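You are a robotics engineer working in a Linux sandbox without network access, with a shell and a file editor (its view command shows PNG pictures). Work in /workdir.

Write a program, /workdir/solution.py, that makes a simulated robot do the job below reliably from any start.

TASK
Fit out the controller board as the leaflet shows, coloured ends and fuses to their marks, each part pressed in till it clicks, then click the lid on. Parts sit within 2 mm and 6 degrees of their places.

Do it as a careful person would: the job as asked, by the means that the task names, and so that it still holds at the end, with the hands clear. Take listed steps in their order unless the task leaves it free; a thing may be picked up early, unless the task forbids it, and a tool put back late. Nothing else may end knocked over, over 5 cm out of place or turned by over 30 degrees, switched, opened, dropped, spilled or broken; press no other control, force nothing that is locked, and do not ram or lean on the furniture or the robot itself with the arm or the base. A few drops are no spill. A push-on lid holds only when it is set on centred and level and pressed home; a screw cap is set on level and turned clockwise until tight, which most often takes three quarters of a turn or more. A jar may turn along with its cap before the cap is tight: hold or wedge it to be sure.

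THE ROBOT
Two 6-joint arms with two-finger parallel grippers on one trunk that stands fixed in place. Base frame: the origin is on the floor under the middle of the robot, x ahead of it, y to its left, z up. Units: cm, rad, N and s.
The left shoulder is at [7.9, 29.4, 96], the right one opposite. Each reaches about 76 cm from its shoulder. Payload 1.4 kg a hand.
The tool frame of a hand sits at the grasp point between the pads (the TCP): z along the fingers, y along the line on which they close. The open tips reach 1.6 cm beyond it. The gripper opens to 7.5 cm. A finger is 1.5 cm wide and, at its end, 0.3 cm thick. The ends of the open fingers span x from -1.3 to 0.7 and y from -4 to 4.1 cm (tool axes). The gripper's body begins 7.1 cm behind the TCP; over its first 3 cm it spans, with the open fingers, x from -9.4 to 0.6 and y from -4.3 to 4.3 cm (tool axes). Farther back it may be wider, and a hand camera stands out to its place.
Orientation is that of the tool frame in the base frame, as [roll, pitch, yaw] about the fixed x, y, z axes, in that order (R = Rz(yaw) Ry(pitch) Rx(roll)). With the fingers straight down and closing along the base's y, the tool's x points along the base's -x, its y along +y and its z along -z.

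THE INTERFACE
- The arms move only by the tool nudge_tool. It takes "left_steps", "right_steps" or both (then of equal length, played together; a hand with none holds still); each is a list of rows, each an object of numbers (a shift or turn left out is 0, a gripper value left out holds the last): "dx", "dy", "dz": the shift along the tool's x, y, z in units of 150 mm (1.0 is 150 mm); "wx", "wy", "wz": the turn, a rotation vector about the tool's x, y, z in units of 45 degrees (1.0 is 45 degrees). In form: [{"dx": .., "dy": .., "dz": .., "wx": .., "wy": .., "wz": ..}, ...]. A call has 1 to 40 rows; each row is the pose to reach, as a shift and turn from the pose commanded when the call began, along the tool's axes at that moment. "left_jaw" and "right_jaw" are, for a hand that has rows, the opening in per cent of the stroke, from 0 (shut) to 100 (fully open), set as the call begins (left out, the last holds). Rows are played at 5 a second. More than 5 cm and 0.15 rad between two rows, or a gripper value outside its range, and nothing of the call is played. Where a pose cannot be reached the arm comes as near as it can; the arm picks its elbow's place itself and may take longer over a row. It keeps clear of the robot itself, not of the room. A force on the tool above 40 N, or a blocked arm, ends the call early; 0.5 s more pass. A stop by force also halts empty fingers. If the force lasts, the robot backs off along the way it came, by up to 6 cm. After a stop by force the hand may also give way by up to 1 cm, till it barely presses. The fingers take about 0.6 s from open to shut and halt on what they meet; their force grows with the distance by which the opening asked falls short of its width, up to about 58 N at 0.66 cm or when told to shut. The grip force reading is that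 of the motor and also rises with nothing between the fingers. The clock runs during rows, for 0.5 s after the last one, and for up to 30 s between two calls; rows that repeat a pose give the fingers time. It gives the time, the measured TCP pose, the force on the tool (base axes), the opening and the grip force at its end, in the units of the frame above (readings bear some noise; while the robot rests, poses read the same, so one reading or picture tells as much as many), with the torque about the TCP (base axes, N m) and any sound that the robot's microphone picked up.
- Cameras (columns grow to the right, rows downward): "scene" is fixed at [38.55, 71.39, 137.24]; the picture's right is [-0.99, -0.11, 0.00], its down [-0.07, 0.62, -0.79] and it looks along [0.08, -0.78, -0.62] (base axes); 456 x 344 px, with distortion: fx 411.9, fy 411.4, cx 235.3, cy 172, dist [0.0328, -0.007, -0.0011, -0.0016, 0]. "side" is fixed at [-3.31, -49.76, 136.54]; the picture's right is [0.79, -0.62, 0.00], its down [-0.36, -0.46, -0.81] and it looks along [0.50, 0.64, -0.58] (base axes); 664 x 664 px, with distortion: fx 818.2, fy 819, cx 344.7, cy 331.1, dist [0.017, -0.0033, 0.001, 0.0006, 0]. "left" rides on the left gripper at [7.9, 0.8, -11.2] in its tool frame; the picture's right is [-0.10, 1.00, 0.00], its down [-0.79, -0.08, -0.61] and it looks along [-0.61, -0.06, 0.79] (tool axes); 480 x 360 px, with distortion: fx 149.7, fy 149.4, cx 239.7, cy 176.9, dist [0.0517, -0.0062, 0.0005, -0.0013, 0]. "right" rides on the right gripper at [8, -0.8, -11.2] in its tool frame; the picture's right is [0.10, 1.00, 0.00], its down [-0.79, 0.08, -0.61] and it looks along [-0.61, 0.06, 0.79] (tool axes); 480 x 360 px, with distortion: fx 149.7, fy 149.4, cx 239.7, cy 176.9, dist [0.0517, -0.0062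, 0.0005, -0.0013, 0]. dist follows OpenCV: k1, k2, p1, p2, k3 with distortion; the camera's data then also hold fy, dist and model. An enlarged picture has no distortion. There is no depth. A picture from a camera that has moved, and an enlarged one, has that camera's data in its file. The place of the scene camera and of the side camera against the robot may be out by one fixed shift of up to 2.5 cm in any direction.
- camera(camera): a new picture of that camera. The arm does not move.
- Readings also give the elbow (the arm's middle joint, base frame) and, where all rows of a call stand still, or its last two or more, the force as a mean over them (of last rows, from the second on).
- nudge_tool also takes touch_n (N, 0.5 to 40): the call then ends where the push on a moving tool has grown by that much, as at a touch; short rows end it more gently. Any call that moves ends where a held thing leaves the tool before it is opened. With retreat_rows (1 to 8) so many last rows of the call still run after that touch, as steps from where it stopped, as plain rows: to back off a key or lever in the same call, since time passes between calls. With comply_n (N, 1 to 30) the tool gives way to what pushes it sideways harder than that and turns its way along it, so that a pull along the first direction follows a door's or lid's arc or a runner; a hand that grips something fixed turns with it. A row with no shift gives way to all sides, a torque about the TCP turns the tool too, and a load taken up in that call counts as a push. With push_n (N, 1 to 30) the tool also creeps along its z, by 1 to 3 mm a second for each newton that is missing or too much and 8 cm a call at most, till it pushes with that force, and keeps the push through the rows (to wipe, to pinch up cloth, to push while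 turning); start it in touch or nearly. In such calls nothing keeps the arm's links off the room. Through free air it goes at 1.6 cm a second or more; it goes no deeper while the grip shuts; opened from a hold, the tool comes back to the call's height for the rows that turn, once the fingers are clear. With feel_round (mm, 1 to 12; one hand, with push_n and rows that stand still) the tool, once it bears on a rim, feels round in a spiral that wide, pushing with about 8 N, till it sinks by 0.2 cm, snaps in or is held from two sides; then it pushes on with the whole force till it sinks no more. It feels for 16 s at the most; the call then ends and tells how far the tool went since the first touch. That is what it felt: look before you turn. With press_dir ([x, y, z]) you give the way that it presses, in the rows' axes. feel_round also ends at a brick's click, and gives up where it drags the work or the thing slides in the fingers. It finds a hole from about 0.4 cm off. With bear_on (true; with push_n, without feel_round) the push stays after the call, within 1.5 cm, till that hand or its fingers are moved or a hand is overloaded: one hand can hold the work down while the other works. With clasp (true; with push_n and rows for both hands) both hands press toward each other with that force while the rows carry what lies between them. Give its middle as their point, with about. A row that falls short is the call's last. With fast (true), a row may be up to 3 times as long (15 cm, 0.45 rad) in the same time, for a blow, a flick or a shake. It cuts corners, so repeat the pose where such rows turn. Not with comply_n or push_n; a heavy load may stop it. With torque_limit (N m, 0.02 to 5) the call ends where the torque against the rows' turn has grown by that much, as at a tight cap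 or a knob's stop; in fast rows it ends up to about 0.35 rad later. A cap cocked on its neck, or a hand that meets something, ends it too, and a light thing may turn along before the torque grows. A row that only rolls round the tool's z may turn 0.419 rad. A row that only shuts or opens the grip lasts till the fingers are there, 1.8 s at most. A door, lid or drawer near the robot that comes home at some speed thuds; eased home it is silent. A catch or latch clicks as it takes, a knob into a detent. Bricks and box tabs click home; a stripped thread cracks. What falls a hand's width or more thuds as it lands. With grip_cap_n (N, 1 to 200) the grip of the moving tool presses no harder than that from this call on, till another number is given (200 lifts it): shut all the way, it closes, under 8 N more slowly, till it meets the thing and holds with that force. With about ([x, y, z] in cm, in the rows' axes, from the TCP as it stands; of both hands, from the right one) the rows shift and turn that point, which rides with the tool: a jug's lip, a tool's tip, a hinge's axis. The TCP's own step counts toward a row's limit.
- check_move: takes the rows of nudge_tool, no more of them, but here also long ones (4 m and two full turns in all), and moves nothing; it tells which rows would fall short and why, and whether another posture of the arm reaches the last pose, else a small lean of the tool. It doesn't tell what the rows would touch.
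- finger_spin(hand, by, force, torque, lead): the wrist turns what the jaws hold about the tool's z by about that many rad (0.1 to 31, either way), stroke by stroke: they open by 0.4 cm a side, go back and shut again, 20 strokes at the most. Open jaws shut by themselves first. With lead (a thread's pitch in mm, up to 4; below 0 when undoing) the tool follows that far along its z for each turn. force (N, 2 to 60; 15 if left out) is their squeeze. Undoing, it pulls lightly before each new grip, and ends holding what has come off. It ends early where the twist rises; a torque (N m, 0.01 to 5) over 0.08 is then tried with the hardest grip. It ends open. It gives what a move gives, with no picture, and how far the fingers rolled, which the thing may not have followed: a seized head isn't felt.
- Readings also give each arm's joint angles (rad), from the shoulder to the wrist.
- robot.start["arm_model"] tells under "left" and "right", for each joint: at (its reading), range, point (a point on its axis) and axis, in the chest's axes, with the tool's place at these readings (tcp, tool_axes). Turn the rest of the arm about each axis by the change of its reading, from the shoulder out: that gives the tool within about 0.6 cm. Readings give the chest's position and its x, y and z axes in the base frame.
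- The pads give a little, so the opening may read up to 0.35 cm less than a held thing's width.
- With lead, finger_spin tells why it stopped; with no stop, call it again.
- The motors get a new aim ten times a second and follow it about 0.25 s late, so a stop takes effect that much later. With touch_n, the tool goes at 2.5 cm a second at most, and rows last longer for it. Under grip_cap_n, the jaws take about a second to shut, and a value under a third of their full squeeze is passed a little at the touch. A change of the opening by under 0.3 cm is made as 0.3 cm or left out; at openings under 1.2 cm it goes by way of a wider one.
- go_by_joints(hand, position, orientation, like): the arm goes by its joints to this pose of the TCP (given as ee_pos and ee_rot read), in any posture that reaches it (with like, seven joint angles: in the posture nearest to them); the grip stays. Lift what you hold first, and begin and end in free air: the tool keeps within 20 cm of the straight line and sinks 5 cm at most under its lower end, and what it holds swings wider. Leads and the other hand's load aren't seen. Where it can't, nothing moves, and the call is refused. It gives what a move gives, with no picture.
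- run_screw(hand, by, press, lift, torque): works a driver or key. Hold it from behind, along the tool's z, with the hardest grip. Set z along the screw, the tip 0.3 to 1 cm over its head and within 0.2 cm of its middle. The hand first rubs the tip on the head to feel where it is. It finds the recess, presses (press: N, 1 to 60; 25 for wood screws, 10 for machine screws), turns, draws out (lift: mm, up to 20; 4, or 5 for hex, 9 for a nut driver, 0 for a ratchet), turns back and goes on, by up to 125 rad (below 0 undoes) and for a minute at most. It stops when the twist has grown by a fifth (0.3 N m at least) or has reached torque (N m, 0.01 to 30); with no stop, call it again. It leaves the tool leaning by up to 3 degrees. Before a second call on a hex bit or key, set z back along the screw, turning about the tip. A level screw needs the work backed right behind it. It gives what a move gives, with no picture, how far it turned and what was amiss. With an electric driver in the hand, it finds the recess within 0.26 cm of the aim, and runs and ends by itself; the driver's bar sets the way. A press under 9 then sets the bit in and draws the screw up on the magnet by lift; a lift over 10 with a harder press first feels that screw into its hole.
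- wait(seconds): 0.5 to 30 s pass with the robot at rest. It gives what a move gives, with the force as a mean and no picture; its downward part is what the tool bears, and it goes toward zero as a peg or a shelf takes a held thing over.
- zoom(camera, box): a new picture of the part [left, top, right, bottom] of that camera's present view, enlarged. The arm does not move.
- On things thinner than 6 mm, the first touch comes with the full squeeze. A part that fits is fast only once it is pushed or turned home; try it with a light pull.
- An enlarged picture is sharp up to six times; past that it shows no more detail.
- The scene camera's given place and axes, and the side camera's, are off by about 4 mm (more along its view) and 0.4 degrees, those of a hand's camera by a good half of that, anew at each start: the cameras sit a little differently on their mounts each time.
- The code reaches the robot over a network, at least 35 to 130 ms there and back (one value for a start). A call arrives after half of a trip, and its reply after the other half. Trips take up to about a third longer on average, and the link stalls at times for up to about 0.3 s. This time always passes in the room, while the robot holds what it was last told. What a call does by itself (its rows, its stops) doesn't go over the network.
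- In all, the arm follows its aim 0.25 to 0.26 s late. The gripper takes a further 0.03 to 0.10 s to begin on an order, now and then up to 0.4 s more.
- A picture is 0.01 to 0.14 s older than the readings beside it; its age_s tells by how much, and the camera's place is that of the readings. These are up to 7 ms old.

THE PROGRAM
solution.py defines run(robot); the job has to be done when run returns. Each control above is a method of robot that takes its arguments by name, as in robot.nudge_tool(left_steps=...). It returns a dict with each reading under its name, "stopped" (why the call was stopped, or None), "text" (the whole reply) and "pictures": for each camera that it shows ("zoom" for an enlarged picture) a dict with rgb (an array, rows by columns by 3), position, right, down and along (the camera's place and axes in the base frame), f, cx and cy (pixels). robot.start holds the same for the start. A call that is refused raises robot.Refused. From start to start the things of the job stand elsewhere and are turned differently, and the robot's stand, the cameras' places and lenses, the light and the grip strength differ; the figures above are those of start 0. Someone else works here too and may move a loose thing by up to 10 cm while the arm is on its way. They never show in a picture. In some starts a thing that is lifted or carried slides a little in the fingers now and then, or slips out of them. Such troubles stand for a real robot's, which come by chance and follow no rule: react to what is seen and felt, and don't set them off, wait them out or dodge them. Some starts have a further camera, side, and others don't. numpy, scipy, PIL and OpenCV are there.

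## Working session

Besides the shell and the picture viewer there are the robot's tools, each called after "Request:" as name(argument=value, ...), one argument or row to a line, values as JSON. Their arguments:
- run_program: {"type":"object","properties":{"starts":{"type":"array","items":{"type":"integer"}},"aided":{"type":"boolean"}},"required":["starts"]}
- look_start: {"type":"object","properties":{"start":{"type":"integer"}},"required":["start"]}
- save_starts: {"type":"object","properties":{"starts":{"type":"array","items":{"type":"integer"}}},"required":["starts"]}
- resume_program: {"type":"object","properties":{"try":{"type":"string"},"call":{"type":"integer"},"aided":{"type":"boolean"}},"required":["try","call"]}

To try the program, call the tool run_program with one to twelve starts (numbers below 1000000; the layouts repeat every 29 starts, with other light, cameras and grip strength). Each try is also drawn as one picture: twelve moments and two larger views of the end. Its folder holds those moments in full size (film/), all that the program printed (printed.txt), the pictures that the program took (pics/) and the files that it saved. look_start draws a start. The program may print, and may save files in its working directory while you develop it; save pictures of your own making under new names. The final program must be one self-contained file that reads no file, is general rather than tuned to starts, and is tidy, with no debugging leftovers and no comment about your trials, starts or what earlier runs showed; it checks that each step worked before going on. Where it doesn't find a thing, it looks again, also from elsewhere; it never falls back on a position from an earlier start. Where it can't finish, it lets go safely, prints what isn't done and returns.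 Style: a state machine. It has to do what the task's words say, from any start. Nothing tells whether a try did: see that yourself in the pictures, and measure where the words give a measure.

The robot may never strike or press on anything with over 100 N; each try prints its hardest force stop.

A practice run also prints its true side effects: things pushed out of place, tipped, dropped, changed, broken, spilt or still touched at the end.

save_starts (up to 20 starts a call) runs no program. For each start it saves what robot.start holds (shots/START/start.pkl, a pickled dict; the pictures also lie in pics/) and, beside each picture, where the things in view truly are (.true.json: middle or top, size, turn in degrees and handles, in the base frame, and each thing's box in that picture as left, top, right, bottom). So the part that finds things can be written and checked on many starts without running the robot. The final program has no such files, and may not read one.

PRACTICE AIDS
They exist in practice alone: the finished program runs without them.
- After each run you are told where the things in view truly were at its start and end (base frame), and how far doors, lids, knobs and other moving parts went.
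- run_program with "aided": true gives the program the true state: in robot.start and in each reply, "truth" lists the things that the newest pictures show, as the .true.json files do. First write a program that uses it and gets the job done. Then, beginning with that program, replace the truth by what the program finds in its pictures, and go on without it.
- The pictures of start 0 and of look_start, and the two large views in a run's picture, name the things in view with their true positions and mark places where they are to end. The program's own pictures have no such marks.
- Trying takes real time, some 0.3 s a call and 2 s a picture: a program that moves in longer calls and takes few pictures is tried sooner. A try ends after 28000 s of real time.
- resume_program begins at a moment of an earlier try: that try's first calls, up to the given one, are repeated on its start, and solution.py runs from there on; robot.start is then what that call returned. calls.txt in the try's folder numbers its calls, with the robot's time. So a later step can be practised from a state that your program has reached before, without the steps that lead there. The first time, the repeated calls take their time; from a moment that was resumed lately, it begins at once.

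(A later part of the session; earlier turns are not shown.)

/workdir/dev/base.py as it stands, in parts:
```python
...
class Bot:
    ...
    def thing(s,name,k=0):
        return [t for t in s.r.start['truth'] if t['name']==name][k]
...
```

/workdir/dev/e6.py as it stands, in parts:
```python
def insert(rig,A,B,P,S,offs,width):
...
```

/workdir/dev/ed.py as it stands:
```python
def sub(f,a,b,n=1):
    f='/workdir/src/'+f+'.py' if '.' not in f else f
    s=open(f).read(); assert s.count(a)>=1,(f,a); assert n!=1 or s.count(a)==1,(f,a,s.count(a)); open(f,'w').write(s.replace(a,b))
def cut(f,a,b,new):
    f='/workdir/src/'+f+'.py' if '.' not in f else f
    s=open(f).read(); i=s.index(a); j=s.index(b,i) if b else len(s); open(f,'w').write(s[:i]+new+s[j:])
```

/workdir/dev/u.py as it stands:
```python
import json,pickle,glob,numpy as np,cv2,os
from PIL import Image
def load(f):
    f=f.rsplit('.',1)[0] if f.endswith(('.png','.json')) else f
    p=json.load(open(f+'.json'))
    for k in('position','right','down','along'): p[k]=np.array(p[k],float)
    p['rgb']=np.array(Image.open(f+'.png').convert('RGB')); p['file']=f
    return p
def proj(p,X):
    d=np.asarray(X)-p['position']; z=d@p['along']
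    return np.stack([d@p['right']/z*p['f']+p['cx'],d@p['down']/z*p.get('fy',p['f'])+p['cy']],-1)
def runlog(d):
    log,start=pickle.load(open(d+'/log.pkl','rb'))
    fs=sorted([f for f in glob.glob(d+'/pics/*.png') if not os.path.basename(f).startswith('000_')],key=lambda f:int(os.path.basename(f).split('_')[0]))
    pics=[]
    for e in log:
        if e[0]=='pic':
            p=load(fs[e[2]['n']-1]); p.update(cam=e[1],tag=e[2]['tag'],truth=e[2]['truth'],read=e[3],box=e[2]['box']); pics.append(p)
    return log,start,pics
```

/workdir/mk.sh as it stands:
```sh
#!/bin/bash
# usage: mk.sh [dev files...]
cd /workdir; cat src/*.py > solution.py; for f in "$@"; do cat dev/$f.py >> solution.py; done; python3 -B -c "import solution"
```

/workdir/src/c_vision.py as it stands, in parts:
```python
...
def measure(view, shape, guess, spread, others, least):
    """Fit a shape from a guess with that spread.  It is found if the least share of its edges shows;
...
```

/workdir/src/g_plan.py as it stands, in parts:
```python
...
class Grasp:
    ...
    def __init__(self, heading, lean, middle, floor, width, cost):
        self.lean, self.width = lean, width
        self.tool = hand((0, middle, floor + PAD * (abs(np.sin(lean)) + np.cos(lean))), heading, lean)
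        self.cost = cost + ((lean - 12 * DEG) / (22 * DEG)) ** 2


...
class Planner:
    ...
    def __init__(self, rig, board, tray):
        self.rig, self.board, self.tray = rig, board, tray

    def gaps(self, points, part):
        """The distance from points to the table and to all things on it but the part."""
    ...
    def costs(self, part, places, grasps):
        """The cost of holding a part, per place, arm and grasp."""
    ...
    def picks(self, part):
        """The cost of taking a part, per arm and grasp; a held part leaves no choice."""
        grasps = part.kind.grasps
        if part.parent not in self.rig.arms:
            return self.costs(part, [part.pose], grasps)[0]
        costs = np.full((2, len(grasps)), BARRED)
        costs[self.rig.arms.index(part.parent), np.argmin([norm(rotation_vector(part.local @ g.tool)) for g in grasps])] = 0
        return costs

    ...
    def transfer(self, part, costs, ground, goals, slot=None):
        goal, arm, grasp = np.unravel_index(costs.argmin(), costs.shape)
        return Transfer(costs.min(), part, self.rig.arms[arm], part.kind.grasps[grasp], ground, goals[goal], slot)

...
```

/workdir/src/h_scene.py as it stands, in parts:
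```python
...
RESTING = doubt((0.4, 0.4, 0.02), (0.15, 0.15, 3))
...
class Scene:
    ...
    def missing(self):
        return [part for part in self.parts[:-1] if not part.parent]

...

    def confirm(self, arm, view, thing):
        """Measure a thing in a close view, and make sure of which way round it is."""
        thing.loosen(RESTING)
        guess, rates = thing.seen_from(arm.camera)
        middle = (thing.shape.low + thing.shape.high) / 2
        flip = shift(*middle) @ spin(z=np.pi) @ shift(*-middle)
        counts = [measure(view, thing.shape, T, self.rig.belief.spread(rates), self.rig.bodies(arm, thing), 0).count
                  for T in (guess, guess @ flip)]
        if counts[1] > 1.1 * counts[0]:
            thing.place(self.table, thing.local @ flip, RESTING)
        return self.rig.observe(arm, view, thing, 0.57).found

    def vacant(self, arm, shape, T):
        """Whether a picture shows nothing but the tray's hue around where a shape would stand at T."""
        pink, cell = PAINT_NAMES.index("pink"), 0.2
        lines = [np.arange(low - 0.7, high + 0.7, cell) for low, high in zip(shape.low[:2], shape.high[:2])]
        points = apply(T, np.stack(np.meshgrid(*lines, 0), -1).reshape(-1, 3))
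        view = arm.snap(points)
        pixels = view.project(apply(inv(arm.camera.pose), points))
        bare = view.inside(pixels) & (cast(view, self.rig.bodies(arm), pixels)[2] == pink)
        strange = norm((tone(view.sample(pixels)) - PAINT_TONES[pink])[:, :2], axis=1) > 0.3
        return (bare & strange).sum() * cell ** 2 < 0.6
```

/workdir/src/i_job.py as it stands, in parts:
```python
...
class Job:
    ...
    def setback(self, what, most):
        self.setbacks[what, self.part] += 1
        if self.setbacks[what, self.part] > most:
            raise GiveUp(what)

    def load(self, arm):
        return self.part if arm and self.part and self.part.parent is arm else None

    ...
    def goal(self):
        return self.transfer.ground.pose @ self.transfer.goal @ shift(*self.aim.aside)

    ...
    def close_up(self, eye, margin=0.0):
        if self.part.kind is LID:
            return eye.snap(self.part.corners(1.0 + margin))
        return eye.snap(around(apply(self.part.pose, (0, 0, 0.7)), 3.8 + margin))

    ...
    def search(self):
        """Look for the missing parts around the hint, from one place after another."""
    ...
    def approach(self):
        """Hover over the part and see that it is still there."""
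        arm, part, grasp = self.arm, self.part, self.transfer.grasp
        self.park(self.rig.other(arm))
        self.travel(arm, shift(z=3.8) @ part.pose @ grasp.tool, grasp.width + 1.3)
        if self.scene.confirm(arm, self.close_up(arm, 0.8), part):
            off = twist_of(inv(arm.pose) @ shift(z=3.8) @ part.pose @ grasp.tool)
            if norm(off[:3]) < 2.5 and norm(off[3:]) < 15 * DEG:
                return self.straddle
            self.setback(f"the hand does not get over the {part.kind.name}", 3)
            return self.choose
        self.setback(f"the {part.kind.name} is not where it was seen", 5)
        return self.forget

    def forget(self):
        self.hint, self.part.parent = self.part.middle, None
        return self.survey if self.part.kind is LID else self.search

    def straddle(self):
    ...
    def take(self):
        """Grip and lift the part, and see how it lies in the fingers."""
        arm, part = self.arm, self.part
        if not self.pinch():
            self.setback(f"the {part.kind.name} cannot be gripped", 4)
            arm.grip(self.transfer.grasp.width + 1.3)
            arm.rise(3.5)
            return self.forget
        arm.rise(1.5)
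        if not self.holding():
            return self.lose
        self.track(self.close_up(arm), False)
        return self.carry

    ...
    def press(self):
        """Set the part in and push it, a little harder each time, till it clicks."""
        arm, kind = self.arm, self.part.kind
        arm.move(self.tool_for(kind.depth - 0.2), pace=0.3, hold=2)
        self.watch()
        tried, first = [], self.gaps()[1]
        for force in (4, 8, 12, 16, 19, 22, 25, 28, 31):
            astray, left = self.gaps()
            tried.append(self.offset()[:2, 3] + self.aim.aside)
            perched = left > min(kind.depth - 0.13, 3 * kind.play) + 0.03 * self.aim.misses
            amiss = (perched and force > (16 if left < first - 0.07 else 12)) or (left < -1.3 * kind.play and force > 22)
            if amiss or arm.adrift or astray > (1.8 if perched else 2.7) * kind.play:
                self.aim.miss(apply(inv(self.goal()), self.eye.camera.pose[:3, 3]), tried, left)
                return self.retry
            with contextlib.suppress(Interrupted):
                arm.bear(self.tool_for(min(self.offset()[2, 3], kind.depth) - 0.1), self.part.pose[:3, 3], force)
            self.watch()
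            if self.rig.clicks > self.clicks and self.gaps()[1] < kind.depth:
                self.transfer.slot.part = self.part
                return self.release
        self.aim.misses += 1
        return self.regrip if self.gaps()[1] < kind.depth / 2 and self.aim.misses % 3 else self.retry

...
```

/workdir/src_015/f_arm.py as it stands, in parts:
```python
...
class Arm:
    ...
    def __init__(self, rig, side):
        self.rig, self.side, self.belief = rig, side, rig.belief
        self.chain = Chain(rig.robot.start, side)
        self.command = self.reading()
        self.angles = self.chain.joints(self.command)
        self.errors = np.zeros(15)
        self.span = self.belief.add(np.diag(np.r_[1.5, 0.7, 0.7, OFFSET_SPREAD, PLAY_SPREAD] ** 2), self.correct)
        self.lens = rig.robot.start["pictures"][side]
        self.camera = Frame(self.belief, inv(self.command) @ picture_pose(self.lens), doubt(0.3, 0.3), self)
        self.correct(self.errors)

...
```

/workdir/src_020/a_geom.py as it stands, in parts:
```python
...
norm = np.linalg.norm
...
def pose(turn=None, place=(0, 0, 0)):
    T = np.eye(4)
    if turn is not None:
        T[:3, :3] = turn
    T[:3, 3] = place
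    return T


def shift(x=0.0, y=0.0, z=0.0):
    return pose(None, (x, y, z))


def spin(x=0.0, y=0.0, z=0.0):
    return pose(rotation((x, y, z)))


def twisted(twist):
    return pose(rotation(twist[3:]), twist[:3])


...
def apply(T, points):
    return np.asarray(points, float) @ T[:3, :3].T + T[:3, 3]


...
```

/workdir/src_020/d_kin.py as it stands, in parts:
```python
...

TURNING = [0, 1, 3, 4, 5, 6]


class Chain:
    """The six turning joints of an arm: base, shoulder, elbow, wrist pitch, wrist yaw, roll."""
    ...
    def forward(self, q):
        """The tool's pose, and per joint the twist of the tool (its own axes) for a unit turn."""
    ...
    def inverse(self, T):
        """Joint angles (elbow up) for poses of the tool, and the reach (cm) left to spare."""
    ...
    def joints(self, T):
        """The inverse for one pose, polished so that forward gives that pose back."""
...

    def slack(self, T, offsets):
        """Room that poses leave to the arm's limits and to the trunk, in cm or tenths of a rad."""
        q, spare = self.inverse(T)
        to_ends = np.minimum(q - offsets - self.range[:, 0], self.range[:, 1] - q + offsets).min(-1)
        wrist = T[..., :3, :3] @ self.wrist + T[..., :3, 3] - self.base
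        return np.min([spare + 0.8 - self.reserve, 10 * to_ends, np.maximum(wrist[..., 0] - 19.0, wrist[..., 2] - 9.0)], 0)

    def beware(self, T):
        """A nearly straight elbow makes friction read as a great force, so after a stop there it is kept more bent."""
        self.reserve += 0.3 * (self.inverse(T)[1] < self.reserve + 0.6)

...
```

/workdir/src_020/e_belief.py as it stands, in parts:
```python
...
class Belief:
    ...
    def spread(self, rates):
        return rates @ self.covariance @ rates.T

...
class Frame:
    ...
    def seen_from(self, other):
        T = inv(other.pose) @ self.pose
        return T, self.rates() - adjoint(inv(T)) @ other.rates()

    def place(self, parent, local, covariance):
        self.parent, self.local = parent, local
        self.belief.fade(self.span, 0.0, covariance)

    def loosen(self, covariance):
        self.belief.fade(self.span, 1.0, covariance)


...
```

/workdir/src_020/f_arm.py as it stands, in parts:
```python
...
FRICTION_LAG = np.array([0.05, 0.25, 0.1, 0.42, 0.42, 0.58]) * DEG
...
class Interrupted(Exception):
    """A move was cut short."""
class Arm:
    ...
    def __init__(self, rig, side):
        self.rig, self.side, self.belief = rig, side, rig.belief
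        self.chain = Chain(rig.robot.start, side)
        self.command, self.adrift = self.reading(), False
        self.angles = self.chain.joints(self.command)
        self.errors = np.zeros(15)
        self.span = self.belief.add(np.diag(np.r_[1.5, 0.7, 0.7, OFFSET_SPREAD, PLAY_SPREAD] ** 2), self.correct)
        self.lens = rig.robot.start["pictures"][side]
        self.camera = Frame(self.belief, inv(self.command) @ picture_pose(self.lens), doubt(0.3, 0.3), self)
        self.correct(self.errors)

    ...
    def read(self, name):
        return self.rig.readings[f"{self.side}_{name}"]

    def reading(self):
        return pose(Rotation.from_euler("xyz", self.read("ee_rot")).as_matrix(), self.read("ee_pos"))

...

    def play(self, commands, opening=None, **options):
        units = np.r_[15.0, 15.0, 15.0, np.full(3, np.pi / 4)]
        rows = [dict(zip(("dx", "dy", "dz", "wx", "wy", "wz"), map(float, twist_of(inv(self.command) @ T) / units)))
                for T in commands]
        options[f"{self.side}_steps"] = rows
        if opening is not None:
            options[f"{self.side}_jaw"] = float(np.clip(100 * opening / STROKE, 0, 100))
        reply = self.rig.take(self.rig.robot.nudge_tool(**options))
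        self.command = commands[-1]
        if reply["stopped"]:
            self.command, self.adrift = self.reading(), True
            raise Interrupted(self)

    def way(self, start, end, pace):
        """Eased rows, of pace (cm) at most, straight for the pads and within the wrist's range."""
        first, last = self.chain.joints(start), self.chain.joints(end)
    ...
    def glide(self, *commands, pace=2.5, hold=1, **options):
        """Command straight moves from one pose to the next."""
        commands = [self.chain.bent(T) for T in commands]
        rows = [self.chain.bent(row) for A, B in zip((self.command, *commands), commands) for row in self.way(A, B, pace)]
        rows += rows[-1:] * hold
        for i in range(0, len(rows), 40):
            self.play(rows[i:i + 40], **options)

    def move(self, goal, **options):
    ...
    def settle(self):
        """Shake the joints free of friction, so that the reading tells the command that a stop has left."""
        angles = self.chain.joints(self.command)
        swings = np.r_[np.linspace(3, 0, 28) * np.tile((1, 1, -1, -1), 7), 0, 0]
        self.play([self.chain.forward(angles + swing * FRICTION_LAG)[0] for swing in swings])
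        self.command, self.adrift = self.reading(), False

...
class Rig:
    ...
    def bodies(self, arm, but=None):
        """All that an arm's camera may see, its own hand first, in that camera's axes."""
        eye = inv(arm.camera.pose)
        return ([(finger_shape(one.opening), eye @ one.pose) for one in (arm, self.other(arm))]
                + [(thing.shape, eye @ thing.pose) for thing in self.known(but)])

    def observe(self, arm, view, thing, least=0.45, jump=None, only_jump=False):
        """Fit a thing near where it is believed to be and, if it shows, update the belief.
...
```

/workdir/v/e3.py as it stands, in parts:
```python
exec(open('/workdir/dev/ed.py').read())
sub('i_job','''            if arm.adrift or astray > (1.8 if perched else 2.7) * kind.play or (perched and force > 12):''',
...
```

```bash
cd /workdir && python3 - <<'E'
import pickle,glob
for d in sorted(glob.glob('runs/*/rec.pkl')):
    s,L=pickle.load(open(d,'rb'))
    for i,(n,k,r) in enumerate(L):
        if 'out of reach' in r.get('text',''):
            print(d[5:-8],i+1,len(k.get('left_steps') or k.get('right_steps') or []),r['stopped'],[l[:260] for l in r['text'].split('\n') if 'out of reach' in l or 'commanded' in l],[x for x in r if not x.startswith(('left_','right_','chest'))][3:])
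E
```

```text
013_start11 619 40 None ["left hand out of reach, approached as far as the arm can: row 28 (row 28: the arm would meet the robot's body; short by 1.5 cm and 0.14 rad)"] ['left hand out of reach, approached as far as the arm can', "left joints allow a turn about the tool's z of", 'pictures']
013_start11 620 27 None ['left hand out of reach, approached as far as the arm can: row 7 (row 7: joint 6 at its end (1 is at the shoulder); short by 0.7 cm and 0.052 rad)'] ['left hand out of reach, approached as far as the arm can', "left joints allow a turn about the tool's z of", 'pictures']
013_start11 622 40 None ["left hand out of reach, approached as far as the arm can: row 23 (row 23: the arm would meet the robot's body; short by 0.5 cm and 0.035 rad)"] ['left hand out of reach, approached as far as the arm can', "left joints allow a turn about the tool's z of", 'pictures']
013_start11 623 31 None ["left hand out of reach, approached as far as the arm can: row 1 (row 1: the arm would meet the robot's body; short by 1.7 cm and 0.14 rad)"] ['left hand out of reach, approached as far as the arm can', "left joints allow a turn about the tool's z of", 'pictures']
013_start11 627 18 None ["left hand out of reach, approached as far as the arm can: row 8 (row 8: the arm would meet the robot's body; short by 0.6 cm and 0.07 rad)"] ['left hand out of reach, approached as far as the arm can', "left joints allow a turn about the tool's z of", 'pictures']
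013_start11 629 20 None ["left hand out of reach, approached as far as the arm can: row 3 (row 3: the arm would meet the robot's body; short by 1.3 cm and 0.035 rad)"] ['left hand out of reach, approached as far as the arm can', "left joints allow a turn about the tool's z of", 'pictures']
013_start9 162 19 None ["right hand out of reach, approached as far as the arm can: row 6 (row 6: the arm would meet the robot's body; short by 0.4 cm and 0.0 rad)"] ['right hand out of reach, approached as far as the arm can', "right joints allow a turn about the tool's z of", 'pictures']
013_start9 164 19 None ["right hand out of reach, approached as far as the arm can: row 3 (row 3: the arm would meet the robot's body; short by 0.4 cm and 0.0 rad)"] ['right hand out of reach, approached as far as the arm can', "right joints allow a turn about the tool's z of", 'pictures']
013_start9 166 19 None ["right hand out of reach, approached as far as the arm can: row 2 (row 2: the arm would meet the robot's body; short by 0.3 cm and 0.0 rad)"] ['right hand out of reach, approached as far as the arm can', "right joints allow a turn about the tool's z of", 'pictures']
013_start9 168 19 None ["right hand out of reach, approached as far as the arm can: row 2 (row 2: the arm would meet the robot's body; short by 0.3 cm and 0.0 rad)"] ['right hand out of reach, approached as far as the arm can', "right joints allow a turn about the tool's z of", 'pictures']
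013_start9 170 19 None ["right hand out of reach, approached as far as the arm can: row 3 (row 3: the arm would meet the robot's body; short by 0.4 cm and 0.0 rad)"] ['right hand out of reach, approached as far as the arm can', "right joints allow a turn about the tool's z of", 'pictures']
013_start9 172 19 None ["right hand out of reach, approached as far as the arm can: row 2 (row 2: the arm would meet the robot's body; short by 0.3 cm and 0.0 rad)"] ['right hand out of reach, approached as far as the arm can', "right joints allow a turn about the tool's z of", 'pictures']
013_start9 174 19 None ["right hand out of reach, approached as far as the arm can: row 2 (row 2: the arm would meet the robot's body; short by 0.4 cm and 0.0 rad)"] ['right hand out of reach, approached as far as the arm can', "right joints allow a turn about the tool's z of", 'pictures']
013_start9 176 19 None ["right hand out of reach, approached as far as the arm can: row 2 (row 2: the arm would meet the robot's body; short by 0.4 cm and 0.0 rad)"] ['right hand out of reach, approached as far as the arm can', "right joints allow a turn about the tool's z of", 'pictures']
013_start9 178 19 None ["right hand out of reach, approached as far as the arm can: row 4 (row 4: the arm would meet the robot's body; short by 0.4 cm and 0.0 rad)"] ['right hand out of reach, approached as far as the arm can', "right joints allow a turn about the tool's z of", 'pictures']
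013_start9 180 19 None ["right hand out of reach, approached as far as the arm can: row 5 (row 5: the arm would meet the robot's body; short by 0.5 cm and 0.0 rad)"] ['right hand out of reach, approached as far as the arm can', "right joints allow a turn about the tool's z of", 'pictures']
013_start9 212 19 None ["right hand out of reach, approached as far as the arm can: row 5 (row 5: the arm would meet the robot's body; short by 0.4 cm and 0.0 rad)"] ['right hand out of reach, approached as far as the arm can', "right joints allow a turn about the tool's z of", 'pictures']
013_start9 244 19 None ["right hand out of reach, approached as far as the arm can: row 4 (row 4: the arm would meet the robot's body; short by 0.3 cm and 0.0 rad)"] ['right hand out of reach, approached as far as the arm can', "right joints allow a turn about the tool's z of", 'pictures']
013_start9 276 19 None ["right hand out of reach, approached as far as the arm can: row 6 (row 6: the arm would meet the robot's body; short by 0.5 cm and 0.0 rad)"] ['right hand out of reach, approached as far as the arm can', "right joints allow a turn about the tool's z of", 'pictures']
013_start9 308 5 None ["right hand out of reach, approached as far as the arm can: row 2 (row 2: the arm would meet the robot's body; short by 0.3 cm and 0.0 rad)"] ['right hand out of reach, approached as far as the arm can', "right joints allow a turn about the tool's z of", 'pictures']
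015_start38 387 18 None ["left hand out of reach, approached as far as the arm can: row 8 (row 8: the arm would meet the robot's body; short by 1.7 cm and 0.087 rad)"] ['left hand out of reach, approached as far as the arm can', "left joints allow a turn about the tool's z of", 'pictures']
024_start125 440 18 None ["left hand out of reach, approached as far as the arm can: row 8 (row 8: the arm would meet the robot's body; short by 1.9 cm and 0.087 rad)"] ['left hand out of reach, approached as far as the arm can', "left joints allow a turn about the tool's z of", 'pictures']
024_start128 461 14 None ["left hand out of reach, approached as far as the arm can: row 6 (row 6: the arm would meet the robot's body; short by 1.5 cm and 0.087 rad)"] ['left hand out of reach, approached as far as the arm can', "left joints allow a turn about the tool's z of", 'pictures']
```

```bash
cd /workdir && cat v/t23.py | head -30; python3 v/t23.py runs/024_start125 438 442;  python3 v/t23.py runs/024_start125 470 474
```

```text
import sys; sys.path.insert(0,'/workdir/dev')
from lib import *
np.set_printoptions(precision=3)
U=np.r_[15.0,15,15,np.full(3,np.pi/4)]
def rd(r,s): return pose(Rotation.from_euler('xyz',r[s+'_ee_rot']).as_matrix(),r[s+'_ee_pos'])
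d=sys.argv[1]; a,b=int(sys.argv[2]),int(sys.argv[3])
start,calls=pickle.load(open(d+'/rec.pkl','rb'))
cmd={s:rd(start,s) for s in('left','right')}
tm={int(l.split()[0]):l.split()[1] for l in open(d+'/calls.txt') if l[0].isdigit()}
for i,(n,k,r) in enumerate(calls):
    if n=='nudge_tool':
        s='left' if 'left_steps' in k else 'right'; rows=k[s+'_steps']
        T=cmd[s]@twisted(np.array([rows[-1][x] for x in("dx","dy","dz","wx","wy","wz")])*U); cmd[s]=rd(r,s) if r['stopped'] else T
        if a<=i<b: print(i,tm.get(i+1),'move',len(rows),'cmd',T[:3,3],'read-cmd',rd(r,s)[:3,3]-T[:3,3],(rotation_vector(rd(r,s)@inv(T))/DEG).round(2),np.array(r[s+'_joint angles'])[TURNING])
    elif n=='zoom' and a<=i<b:
        s=k['camera']; P=picture_pose(r['pictures']['zoom'])@inv(inv(rd(start,s))@picture_pose(start['pictures'][s])); T=cmd[s]
        print(i,tm.get(i+1),'   zoom',' '*28,'read-cmd',P[:3,3]-T[:3,3],(rotation_vector(P@inv(T))/DEG).round(2),r['pictures']['zoom'].get('age_s'))
438 727.1 move 29 cmd [35.8   16.205 89.501] read-cmd [-0.18  -0.335 -0.511] [-0.88  0.61  0.38] [ 0.939  1.012  0.691  1.086  1.213 -0.681]
439 729.6 move 18 cmd [14.554 25.093 92.989] read-cmd [4.886 4.287 2.171] [ 7.09 15.45 11.49] [ 0.054 -0.641  2.36   1.159  1.531 -0.178]
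440 729.7    zoom                              read-cmd [4.918 4.273 2.206] [ 7.05 15.4  11.48] 0.024
441 733.1 move 11 cmd [36.081 16.568 85.444] read-cmd [-0.181 -0.478 -0.534] [-1.51  0.57 -0.7 ] [ 0.935  1.002  0.876  0.895  1.21  -0.688]
470 774.3    zoom                              read-cmd [4.947 4.293 2.178] [ 7.07 15.32 11.62] 0.045
471 778.7 move 18 cmd [24.659 33.755 96.97 ] read-cmd [4.071 5.935 0.77 ] [ 7.03 14.11 11.68] [-0.302  0.271  1.599  1.501  1.693 -0.108]
472 786.8 move 38 cmd [ 24.39  -33.664  96.89 ] read-cmd [ 0.14   0.114 -0.01 ] [ 0.16 -0.3  -0.53] [-0.171 -0.129  1.995  1.3    1.55  -0.161]
```

```bash
cd /workdir && cat > v/t68.py <<'E'
import sys; sys.path.insert(0,'/workdir/dev')
from lib import *
U=np.r_[15.0,15,15,np.full(3,np.pi/4)]
def rd(r,s): return pose(Rotation.from_euler('xyz',r[s+'_ee_rot']).as_matrix(),r[s+'_ee_pos'])
A=[]
for d in sorted(glob.glob('runs/01[357]*/rec.pkl')+glob.glob('runs/02[04]*/rec.pkl')):
    start,calls=pickle.load(open(d,'rb'))
    cmd={s:rd(start,s) for s in('left','right')}; ch={s:Chain(start,s) for s in cmd}; c=0
    for i,(n,k,r) in enumerate(calls):
        if n=='nudge_tool':
            s='left' if 'left_steps' in k else 'right'; rows=k[s+'_steps']
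            f=lambda j:cmd[s]@twisted(np.array([rows[j][x] for x in("dx","dy","dz","wx","wy","wz")])*U)
            m=re.search(r'can: row (\d+) \(row \d+: (.{25})',r['text']) if (re:=__import__('re')) else 0
            if m:
                c+=1; T=f(int(m.group(1))-1)
                if c<2: print(d[5:-8],s,m.group(2),ch[s].joints(T),'cam',apply(T,(7.9,0,-11.2))-ch[s].base,'slack %.1f'%ch[s].slack(T,0))
            elif not c: A.append([*np.array(r[s+'_joint angles'])[TURNING],*apply(rd(r,s),(7.9,0,-11.2))-ch[s].base])
            cmd[s]=rd(r,s) if r['stopped'] else f(-1)
A=np.array(A); print(np.percentile(A,[0,0.1,1,99,99.9,100],axis=0)); print(A[np.argsort(-A[:,2])[:200:25]]);print(A[np.argsort(A[:,6])[:100:12]])
E
python3 v/t68.py
```

```text
013_start11 left the arm would meet the ro [-0.28 -0.3   2.74  0.69  1.57  1.49] cam [16.42 -8.01  1.53] slack -2.0
013_start9 right the arm would meet the ro [1.09 0.92 1.29 0.75 1.82 0.95] cam [12.08 41.   -5.97] slack 3.1
015_start38 left the arm would meet the ro [ 0.1  -0.79  2.44  1.14  1.51 -0.18] cam [ 1.46  1.67 10.38] slack 4.0
024_start125 left the arm would meet the ro [ 0.14 -0.78  2.43  1.14  1.53 -0.14] cam [ 1.45  1.32 10.55] slack 3.9
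024_start128 left the arm would meet the ro [ 0.23 -0.65  2.43  0.99  1.57 -0.03] cam [ 4.42 -0.71  9.55] slack 5.4
[[ -0.63  -0.41   0.27  -1.53   0.31  -1.93   7.42 -43.71 -16.36]
 [ -0.21  -0.28   0.41  -1.01   0.86  -1.73   9.29 -43.37 -15.8 ]
 [ -0.18  -0.18   0.79  -0.4    1.01  -1.54  10.26 -41.86 -12.76]
 [  0.94   1.17   2.25   1.31   2.16   1.74  48.52  37.61  16.41]
 [  1.03   1.34   2.61   1.41   2.4    1.87  49.73  40.95  17.02]
 [  1.16   1.43   2.69   1.57   2.63   1.97  53.36  41.39  17.28]]
[[  0.44   0.61   2.69  -1.35   2.13   0.2   25.04 -10.92 -15.38]
 [  0.41   0.41   2.6   -0.9    2.06   0.27  24.79 -11.07 -12.58]
 [  0.36   0.41   2.47  -0.63   1.99   0.3   25.84 -11.04 -11.58]
 [  0.43  -0.41   2.41   0.59   1.57  -0.05  11.54  -4.63   6.18]
 [  0.09   0.36   2.38  -0.37   1.64  -0.06  26.61   1.31  -9.07]
 [  0.09   0.38   2.33  -0.36   1.64   0.01  27.91   2.25  -8.97]
 [  0.36   0.29   2.3   -0.04   1.86   0.48  23.3  -13.03  -6.25]
 [  0.36   0.23   2.27   0.05   1.85   0.48  23.21 -12.97  -4.06]]
[[-0.19 -0.34  2.12  1.24  1.57 -0.23  7.42  4.26 15.56]
 [-0.21 -0.28  2.1   1.18  1.58 -0.2   9.04  4.54 14.95]
 [-0.17 -0.19  2.05  1.3   1.58 -0.2   9.41 -4.06 16.17]
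 [-0.19 -0.24  2.06  1.22  1.58 -0.15  9.56 -3.79 15.45]
 [-0.19 -0.22  2.08  1.22  1.58 -0.18  9.62  4.16 15.13]
 [-0.18 -0.22  2.06  1.23  1.58 -0.18  9.7   4.17 15.53]
 [-0.2  -0.2   2.03  1.27  1.57 -0.15  9.78  3.87 16.21]
 [-0.12 -0.2   2.04  1.27  1.58 -0.18  9.84  3.55 16.06]
 [-0.18 -0.2   2.03  1.27  1.58 -0.15  9.88  3.78 16.15]]
```

```bash
cd /workdir && python3 - <<'E'
exec(open('dev/ed.py').read())
cut('d_kin','    def slack(self','    def beware','''    def slack(self, T, offsets):
        """Room that poses leave to the arm's limits, to the trunk and to the shoulder, in cm or tenths of a rad."""
        q, spare = self.inverse(T)
        to_ends = np.minimum(q - offsets - self.range[:, 0], self.range[:, 1] - q + offsets).min(-1)
        wrist, camera = (T[..., :3, :3] @ point + T[..., :3, 3] - self.base for point in (self.wrist, HAND_CAMERA))
        return np.min([spare + 0.8 - self.reserve, 10 * to_ends, np.maximum(wrist[..., 0] - 19.0, wrist[..., 2] - 9.0),
                       norm(camera[..., :2], axis=-1) - 6.0], 0)

''')
sub('d_kin','''TURNING = [0, 1, 3, 4, 5, 6]
''','''TURNING = [0, 1, 3, 4, 5, 6]
HAND_CAMERA = np.array([7.9, 0.0, -11.2])
''')
sub('f_arm','''            raise Interrupted(self)

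''','''            raise Interrupted(self)
        return "out of reach" not in reply["text"]

''')
sub('f_arm','''    def play(self, commands, opening=None, **options):
''','''    def play(self, commands, opening=None, **options):
        """Command one pose after another; tell whether the arm could follow them all."""
''')
sub('f_arm','''        for i in range(0, len(rows), 40):
            self.play(rows[i:i + 40], **options)
''','''        while rows:
            followed, rows = self.play(rows[:40], **options), rows[40:]
            if not followed:
                self.settle()
                rows = rows and self.way(self.command, rows[0], pace) + rows
''')
sub('f_arm','''        angles = self.chain.joints(self.command)
        swings''','''        self.command = self.reading()
        swings''')
sub('f_arm','self.chain.forward(angles + swing * FRICTION_LAG)','self.chain.forward(self.angles + swing * FRICTION_LAG)')
sub('g_plan','self.lean, self.width = lean, width','self.heading, self.lean, self.width = heading, lean, width')
sub('g_plan','''        self.rig, self.board, self.tray = rig, board, tray
''','''        self.rig, self.board, self.tray = rig, board, tray
        self.fumbles = collections.Counter()
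''')
sub('g_plan','''            return self.costs(part, [part.pose], grasps)[0]
''','''            fumbles = [[self.fumbles[part, arm, grasp.heading] for grasp in grasps] for arm in self.rig.arms]
            return self.costs(part, [part.pose], grasps)[0] + np.power(fumbles, 3) / 2
''')
sub('h_scene','def confirm(self, arm, view, thing):','def confirm(self, arm, view, thing, least=0.57):')
sub('h_scene','return self.rig.observe(arm, view, thing, 0.57).found','return self.rig.observe(arm, view, thing, least).found')
sub('i_job','''        if self.scene.confirm(arm, self.close_up(arm, 0.8), part):
''','''        trouble = f"the {part.kind.name} is not where it was seen"
        if self.scene.confirm(arm, self.close_up(arm, 0.8), part, 0.42 if self.setbacks[trouble, part] else 0.57):
''')
sub('i_job','''        self.setback(f"the {part.kind.name} is not where it was seen", 5)''','''        self.setback(trouble, 5)''')
sub('i_job','''    def forget(self):
''','''    def forget(self):
        """Seek the part anew, and think less of the way in which it was to be held."""
        self.planner.fumbles[self.part, self.arm, self.transfer.grasp.heading] += 1
''')
sub('i_job','''        arm, part = self.arm, self.part
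        loose = [thing for thing in self.scene.parts if thing.parent is self.scene.table]
        if loose and not self.scene.vacant(arm, part.shape, self.goal()):
            self.setback("the tray has no free place", 3)
''','''        arm, part, trouble = self.arm, self.part, "the tray has no free place"
        loose = [thing for thing in self.scene.parts if thing.parent is self.scene.table]
        all_seen = self.setbacks[trouble, part] > 1 and not self.scene.missing()
        if loose and not all_seen and not self.scene.vacant(arm, part.shape, self.goal()):
            self.setback(trouble, 3)
''')
sub('i_job','left < first - 0.07','left < first - 0.03')
E
./mk.sh trace && python3 v/t15.py 0 $(seq 0 28) 2>&1 | cut -c1-150 | tail -32
```

```text
 0    0 L0/30:3 L0/30:3 L1/30:5> L0/20:2 R1/30:3> L1/10:0 R1/35:4> L1/10:0 L0/15:0 L0/10:0 L0/15:0 L0/15:0 L0/30:2 R1/20:3> L0/25:0 R1/15:3> L0/25:1 4
 1   35 L0/25:2 R1/25:3> L3/10:0 R1/25:3> L3/10:0 L1/30:3> L3/10:0 L1/40:4> L3/10:0 L0/10:0 L0/10:0 L0/10:0 L0/20:0 L0/15:1 R1/15:3> L0/10:0 R0/10:3> 
 2  -21 L1/20:0 L1/10:0 L1/20:0 L1/25:1 R1/15:3> L1/10:0 L0/10:0 L0/10:0 L0/10:0 L0/10:0 L1/15:0 L1/25:0 R1/10:3> L1/15:0 2s
 3  -87 L1/25:1 R1/10:3> L1/15:0 R1/15:3> L1/10:0 R1/15:3> L1/10:0 R1/20:3> L1/10:0 L0/10:0 L0/5:0 L0/15:0 L1/30:1 R1/20:0 R1/25:1 R1/35:3 5s
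 4  -76 L1/20:0 L1/25:1 L1/25:1 R1/10:3> L1/10:0 R1/15:3> L1/10:0 L0/10:0 L0/10:0 L0/10:0 L0/15:0 L1/20:0 R1/10:3> L0/10:0 R1/10:3> L0/25:1 4s
 5  168 R1/20:7> L2/35:5 R1/25:6> L2/30:3 L1/40:6> L2/25:2 R1/30:4> L1/25:1 R1/40:4> L1/20:0 L0/35:3 L0/25:1 R2/10:5> L2/35:3 R2/20:3> L2/25:0 R1/15:3
 6  -90 L1/15:0 L1/25:0 L1/25:0 L1/30:2 R1/10:3> L1/10:0 L0/10:0 L0/10:0 L1/10:0 L1/10:0 L1/15:0 L1/30:1 R1/10:3> L0/25:0 3s
 7  -87 L1/15:0 L1/20:0 L1/20:0 L1/30:1 R1/20:3> L1/10:0 L0/10:0 L0/10:0 L0/10:0 L1/10:0 L1/10:0 L1/25:1 R1/10:3> L0/20:0 2s
 8  -99 L1/25:0 L1/30:2 L1/30:3 R1/20:3> L1/20:0 R1/25:3> L1/20:0 L0/10:0 L0/10:0 L1/15:0 L1/25:0 L1/25:0 R1/10:3> L0/10:0 R0/10:4> L3/30:1 4s
 9 -175 L1/15:0 L1/25:0 L1/25:0 R1/15:3> L1/10:0 R1/20:3> L1/10:0 L0/10:0 L0/10:0 L1/5:0 L1/10:0 R1/30:1 L1/15:0 R1/30:1 3s
10   11 L1/25:4> L3/10:1 L1/30:3> L3/10:0 R1/30:4> L3/10:0 L1/35:4> L3/10:0 L1/40:4> L3/10:0 L0/10:0 L0/10:0 L0/15:0 L0/25:0 L0/20:1 R1/20:3> L0/10:0 
11 -174 R1/15:5> L2/25:3 R1/20:3> L1/25:0 R1/15:3> L1/20:0 R1/20:3> L1/20:0 R1/25:3> L1/20:0 L0/20:0 L0/20:0 R2/10:3> L2/15:0 R2/10:3> L2/15:0 R1/10:3
12  -92 L1/15:0 L1/25:0 L1/25:0 L1/30:1 R1/30:1 L0/10:0 L0/10:0 L1/10:0 L0/10:0 L1/15:0 L1/30:1 R1/10:3> L0/20:0 1s
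13  -91 L1/10:0 L1/15:0 L1/15:0 L1/25:0 L1/30:2 L0/10:0 L0/10:0 L1/10:0 L0/10:0 L1/10:0 L1/25:0 R1/10:3> L0/15:0 1s
14  -88 L1/15:0 L1/25:0 L1/20:0 L1/30:1 R1/20:3> L1/10:0 L0/10:0 L0/10:0 L0/10:0 L1/10:0 L1/10:0 L1/30:1 R1/10:3> L1/20:0 2s
15  -90 L1/30:1 R1/25:3> L1/10:0 R1/30:3> L1/10:0 R1/35:4> L1/15:0 R1/40:4> L1/15:0 L0/10:0 L0/10:0 L1/20:0 L1/25:1 L1/25:1 R1/15:3> L0/10:0 R0/10:5> 
16 -171 L1/25:3 R1/25:3> L1/20:0 R1/30:3> L1/10:0 R1/35:4> L1/10:0 L1/35:4> L1/10:0 L0/20:0 L0/10:0 L1/15:2 R2/15:3> L2/10:0 R1/15:3> L1/10:0 L1/25:0 
17 -171 L1/25:1 L1/25:1 R1/25:3> L1/10:0 L1/25:3 R1/35:4> L1/10:0 L0/15:0 L0/10:0 L1/10:0 L1/15:1 R1/15:3> L1/10:0 L1/15:0 R0/10:3> L3/25:0 4s
18  -92 L1/10:0 L1/15:0 L1/20:0 L1/25:0 R1/20:3> L1/15:0 L0/10:0 L0/10:0 L1/10:0 L0/10:0 L1/10:0 L1/25:0 R1/10:3> L0/15:0 2s
19  -25 L0/25:2 L1/25:1 L1/30:1 R1/25:3> L1/10:0 L1/35:3 L0/10:0 L0/10:0 L0/10:0 L1/15:0 L0/15:1 R1/15:3> L0/10:0 R0/10:3> L3/25:0 4s
20 -175 L1/25:6> L2/30:3 L1/30:5> L2/25:2 R1/25:4> L1/25:1 L1/35:4> L1/15:0 R1/35:4> L1/10:0 L0/30:1 L0/20:0 L0/10:3> L2/25:1 R1/10:3> L2/20:0 R1/15:3
21  177 L1/20:1 L1/10:0 L1/20:0 L1/25:1 R1/20:3> L1/10:0 L0/15:0 L0/10:0 L1/5:1 L1/5:0 L1/25:0 L1/10:0 R1/10:3> L1/15:0 2s
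22  178 R1/20:5> L2/25:2 L1/25:1 R1/25:3> L1/10:0 R1/30:3> L1/10:0 L1/35:4> L1/10:0 L0/20:0 L0/15:0 R2/10:3> L2/20:0 L1/10:1 R1/15:3> L1/10:0 L1/20:1 
23   97 L1/20:3> L3/10:0 R1/25:3> L3/10:0 L1/25:3> L3/10:0 R1/25:3> L3/10:0 L1/35:4> L3/10:0 L0/10:0 L0/10:0 L0/0:2 R1/10:3> L3/10:0 L1/30:1 L0/10:1 R
24  -89 L1/15:0 L1/25:0 L1/25:0 L1/30:2 R1/25:3> L1/10:0 L0/10:0 L0/10:0 L0/10:0 L1/15:0 L1/10:0 L1/30:1 R1/10:3> L0/25:0 2s
25   16 R1/15:4> L0/25:2 R1/20:3> L3/20:0 R1/20:3> L3/20:0 R1/25:3> L3/20:0 R1/30:5> L0/20:2 L0/20:0 L0/10:0 L0/30:1 R1/10:3> L0/20:0 R1/10:4> L0/30:2
26 -161 L1/25:0 R1/10:3> L1/10:0 R2/20:2 R2/15:2 R2/10:2 L0/10:0 L0/10:0 L1/15:0 L1/20:1 R1/30:1 L1/25:1 R0/25:0 1s
27  -91 L1/20:0 L1/30:1 L1/30:1 R1/20:3> L1/15:0 R1/25:3> L1/15:0 L0/10:0 L0/10:0 L1/10:0 L0/20:0 L1/20:0 R1/10:3> L0/10:0 R1/10:4> L1/30:1 4s
28    3 L1/20:0 L1/25:1 L1/25:1 R1/35:4> L1/10:0 L1/35:4> L1/10:0 L0/10:0 L0/10:0 L0/10:0 L0/15:0 L0/15:1 R1/20:3> L0/10:0 R1/15:3> L0/25:1 3s
```

```bash
cd /workdir && python3 - <<'E'
exec(open('dev/ed.py').read())
cut('h_scene','    def confirm(self','    def vacant','''    def confirm(self, arm, view, thing, least=0.57):
        """Measure a thing in a close view, and make sure of which way round it is where that matters."""
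        thing.loosen(RESTING)
        if not (thing.kind and len(thing.kind.turns) > 1):
            guess, rates = thing.seen_from(arm.camera)
            middle = (thing.shape.low + thing.shape.high) / 2
            flip = shift(*middle) @ spin(z=np.pi) @ shift(*-middle)
            counts = [measure(view, thing.shape, T, self.rig.belief.spread(rates), self.rig.bodies(arm, thing), 0).count
                      for T in (guess, guess @ flip)]
            if counts[1] > 1.1 * counts[0]:
                thing.place(self.table, thing.local @ flip, RESTING)
        return self.rig.observe(arm, view, thing, least).found

''')
E
./mk.sh trace
```

```text
(no output)
```

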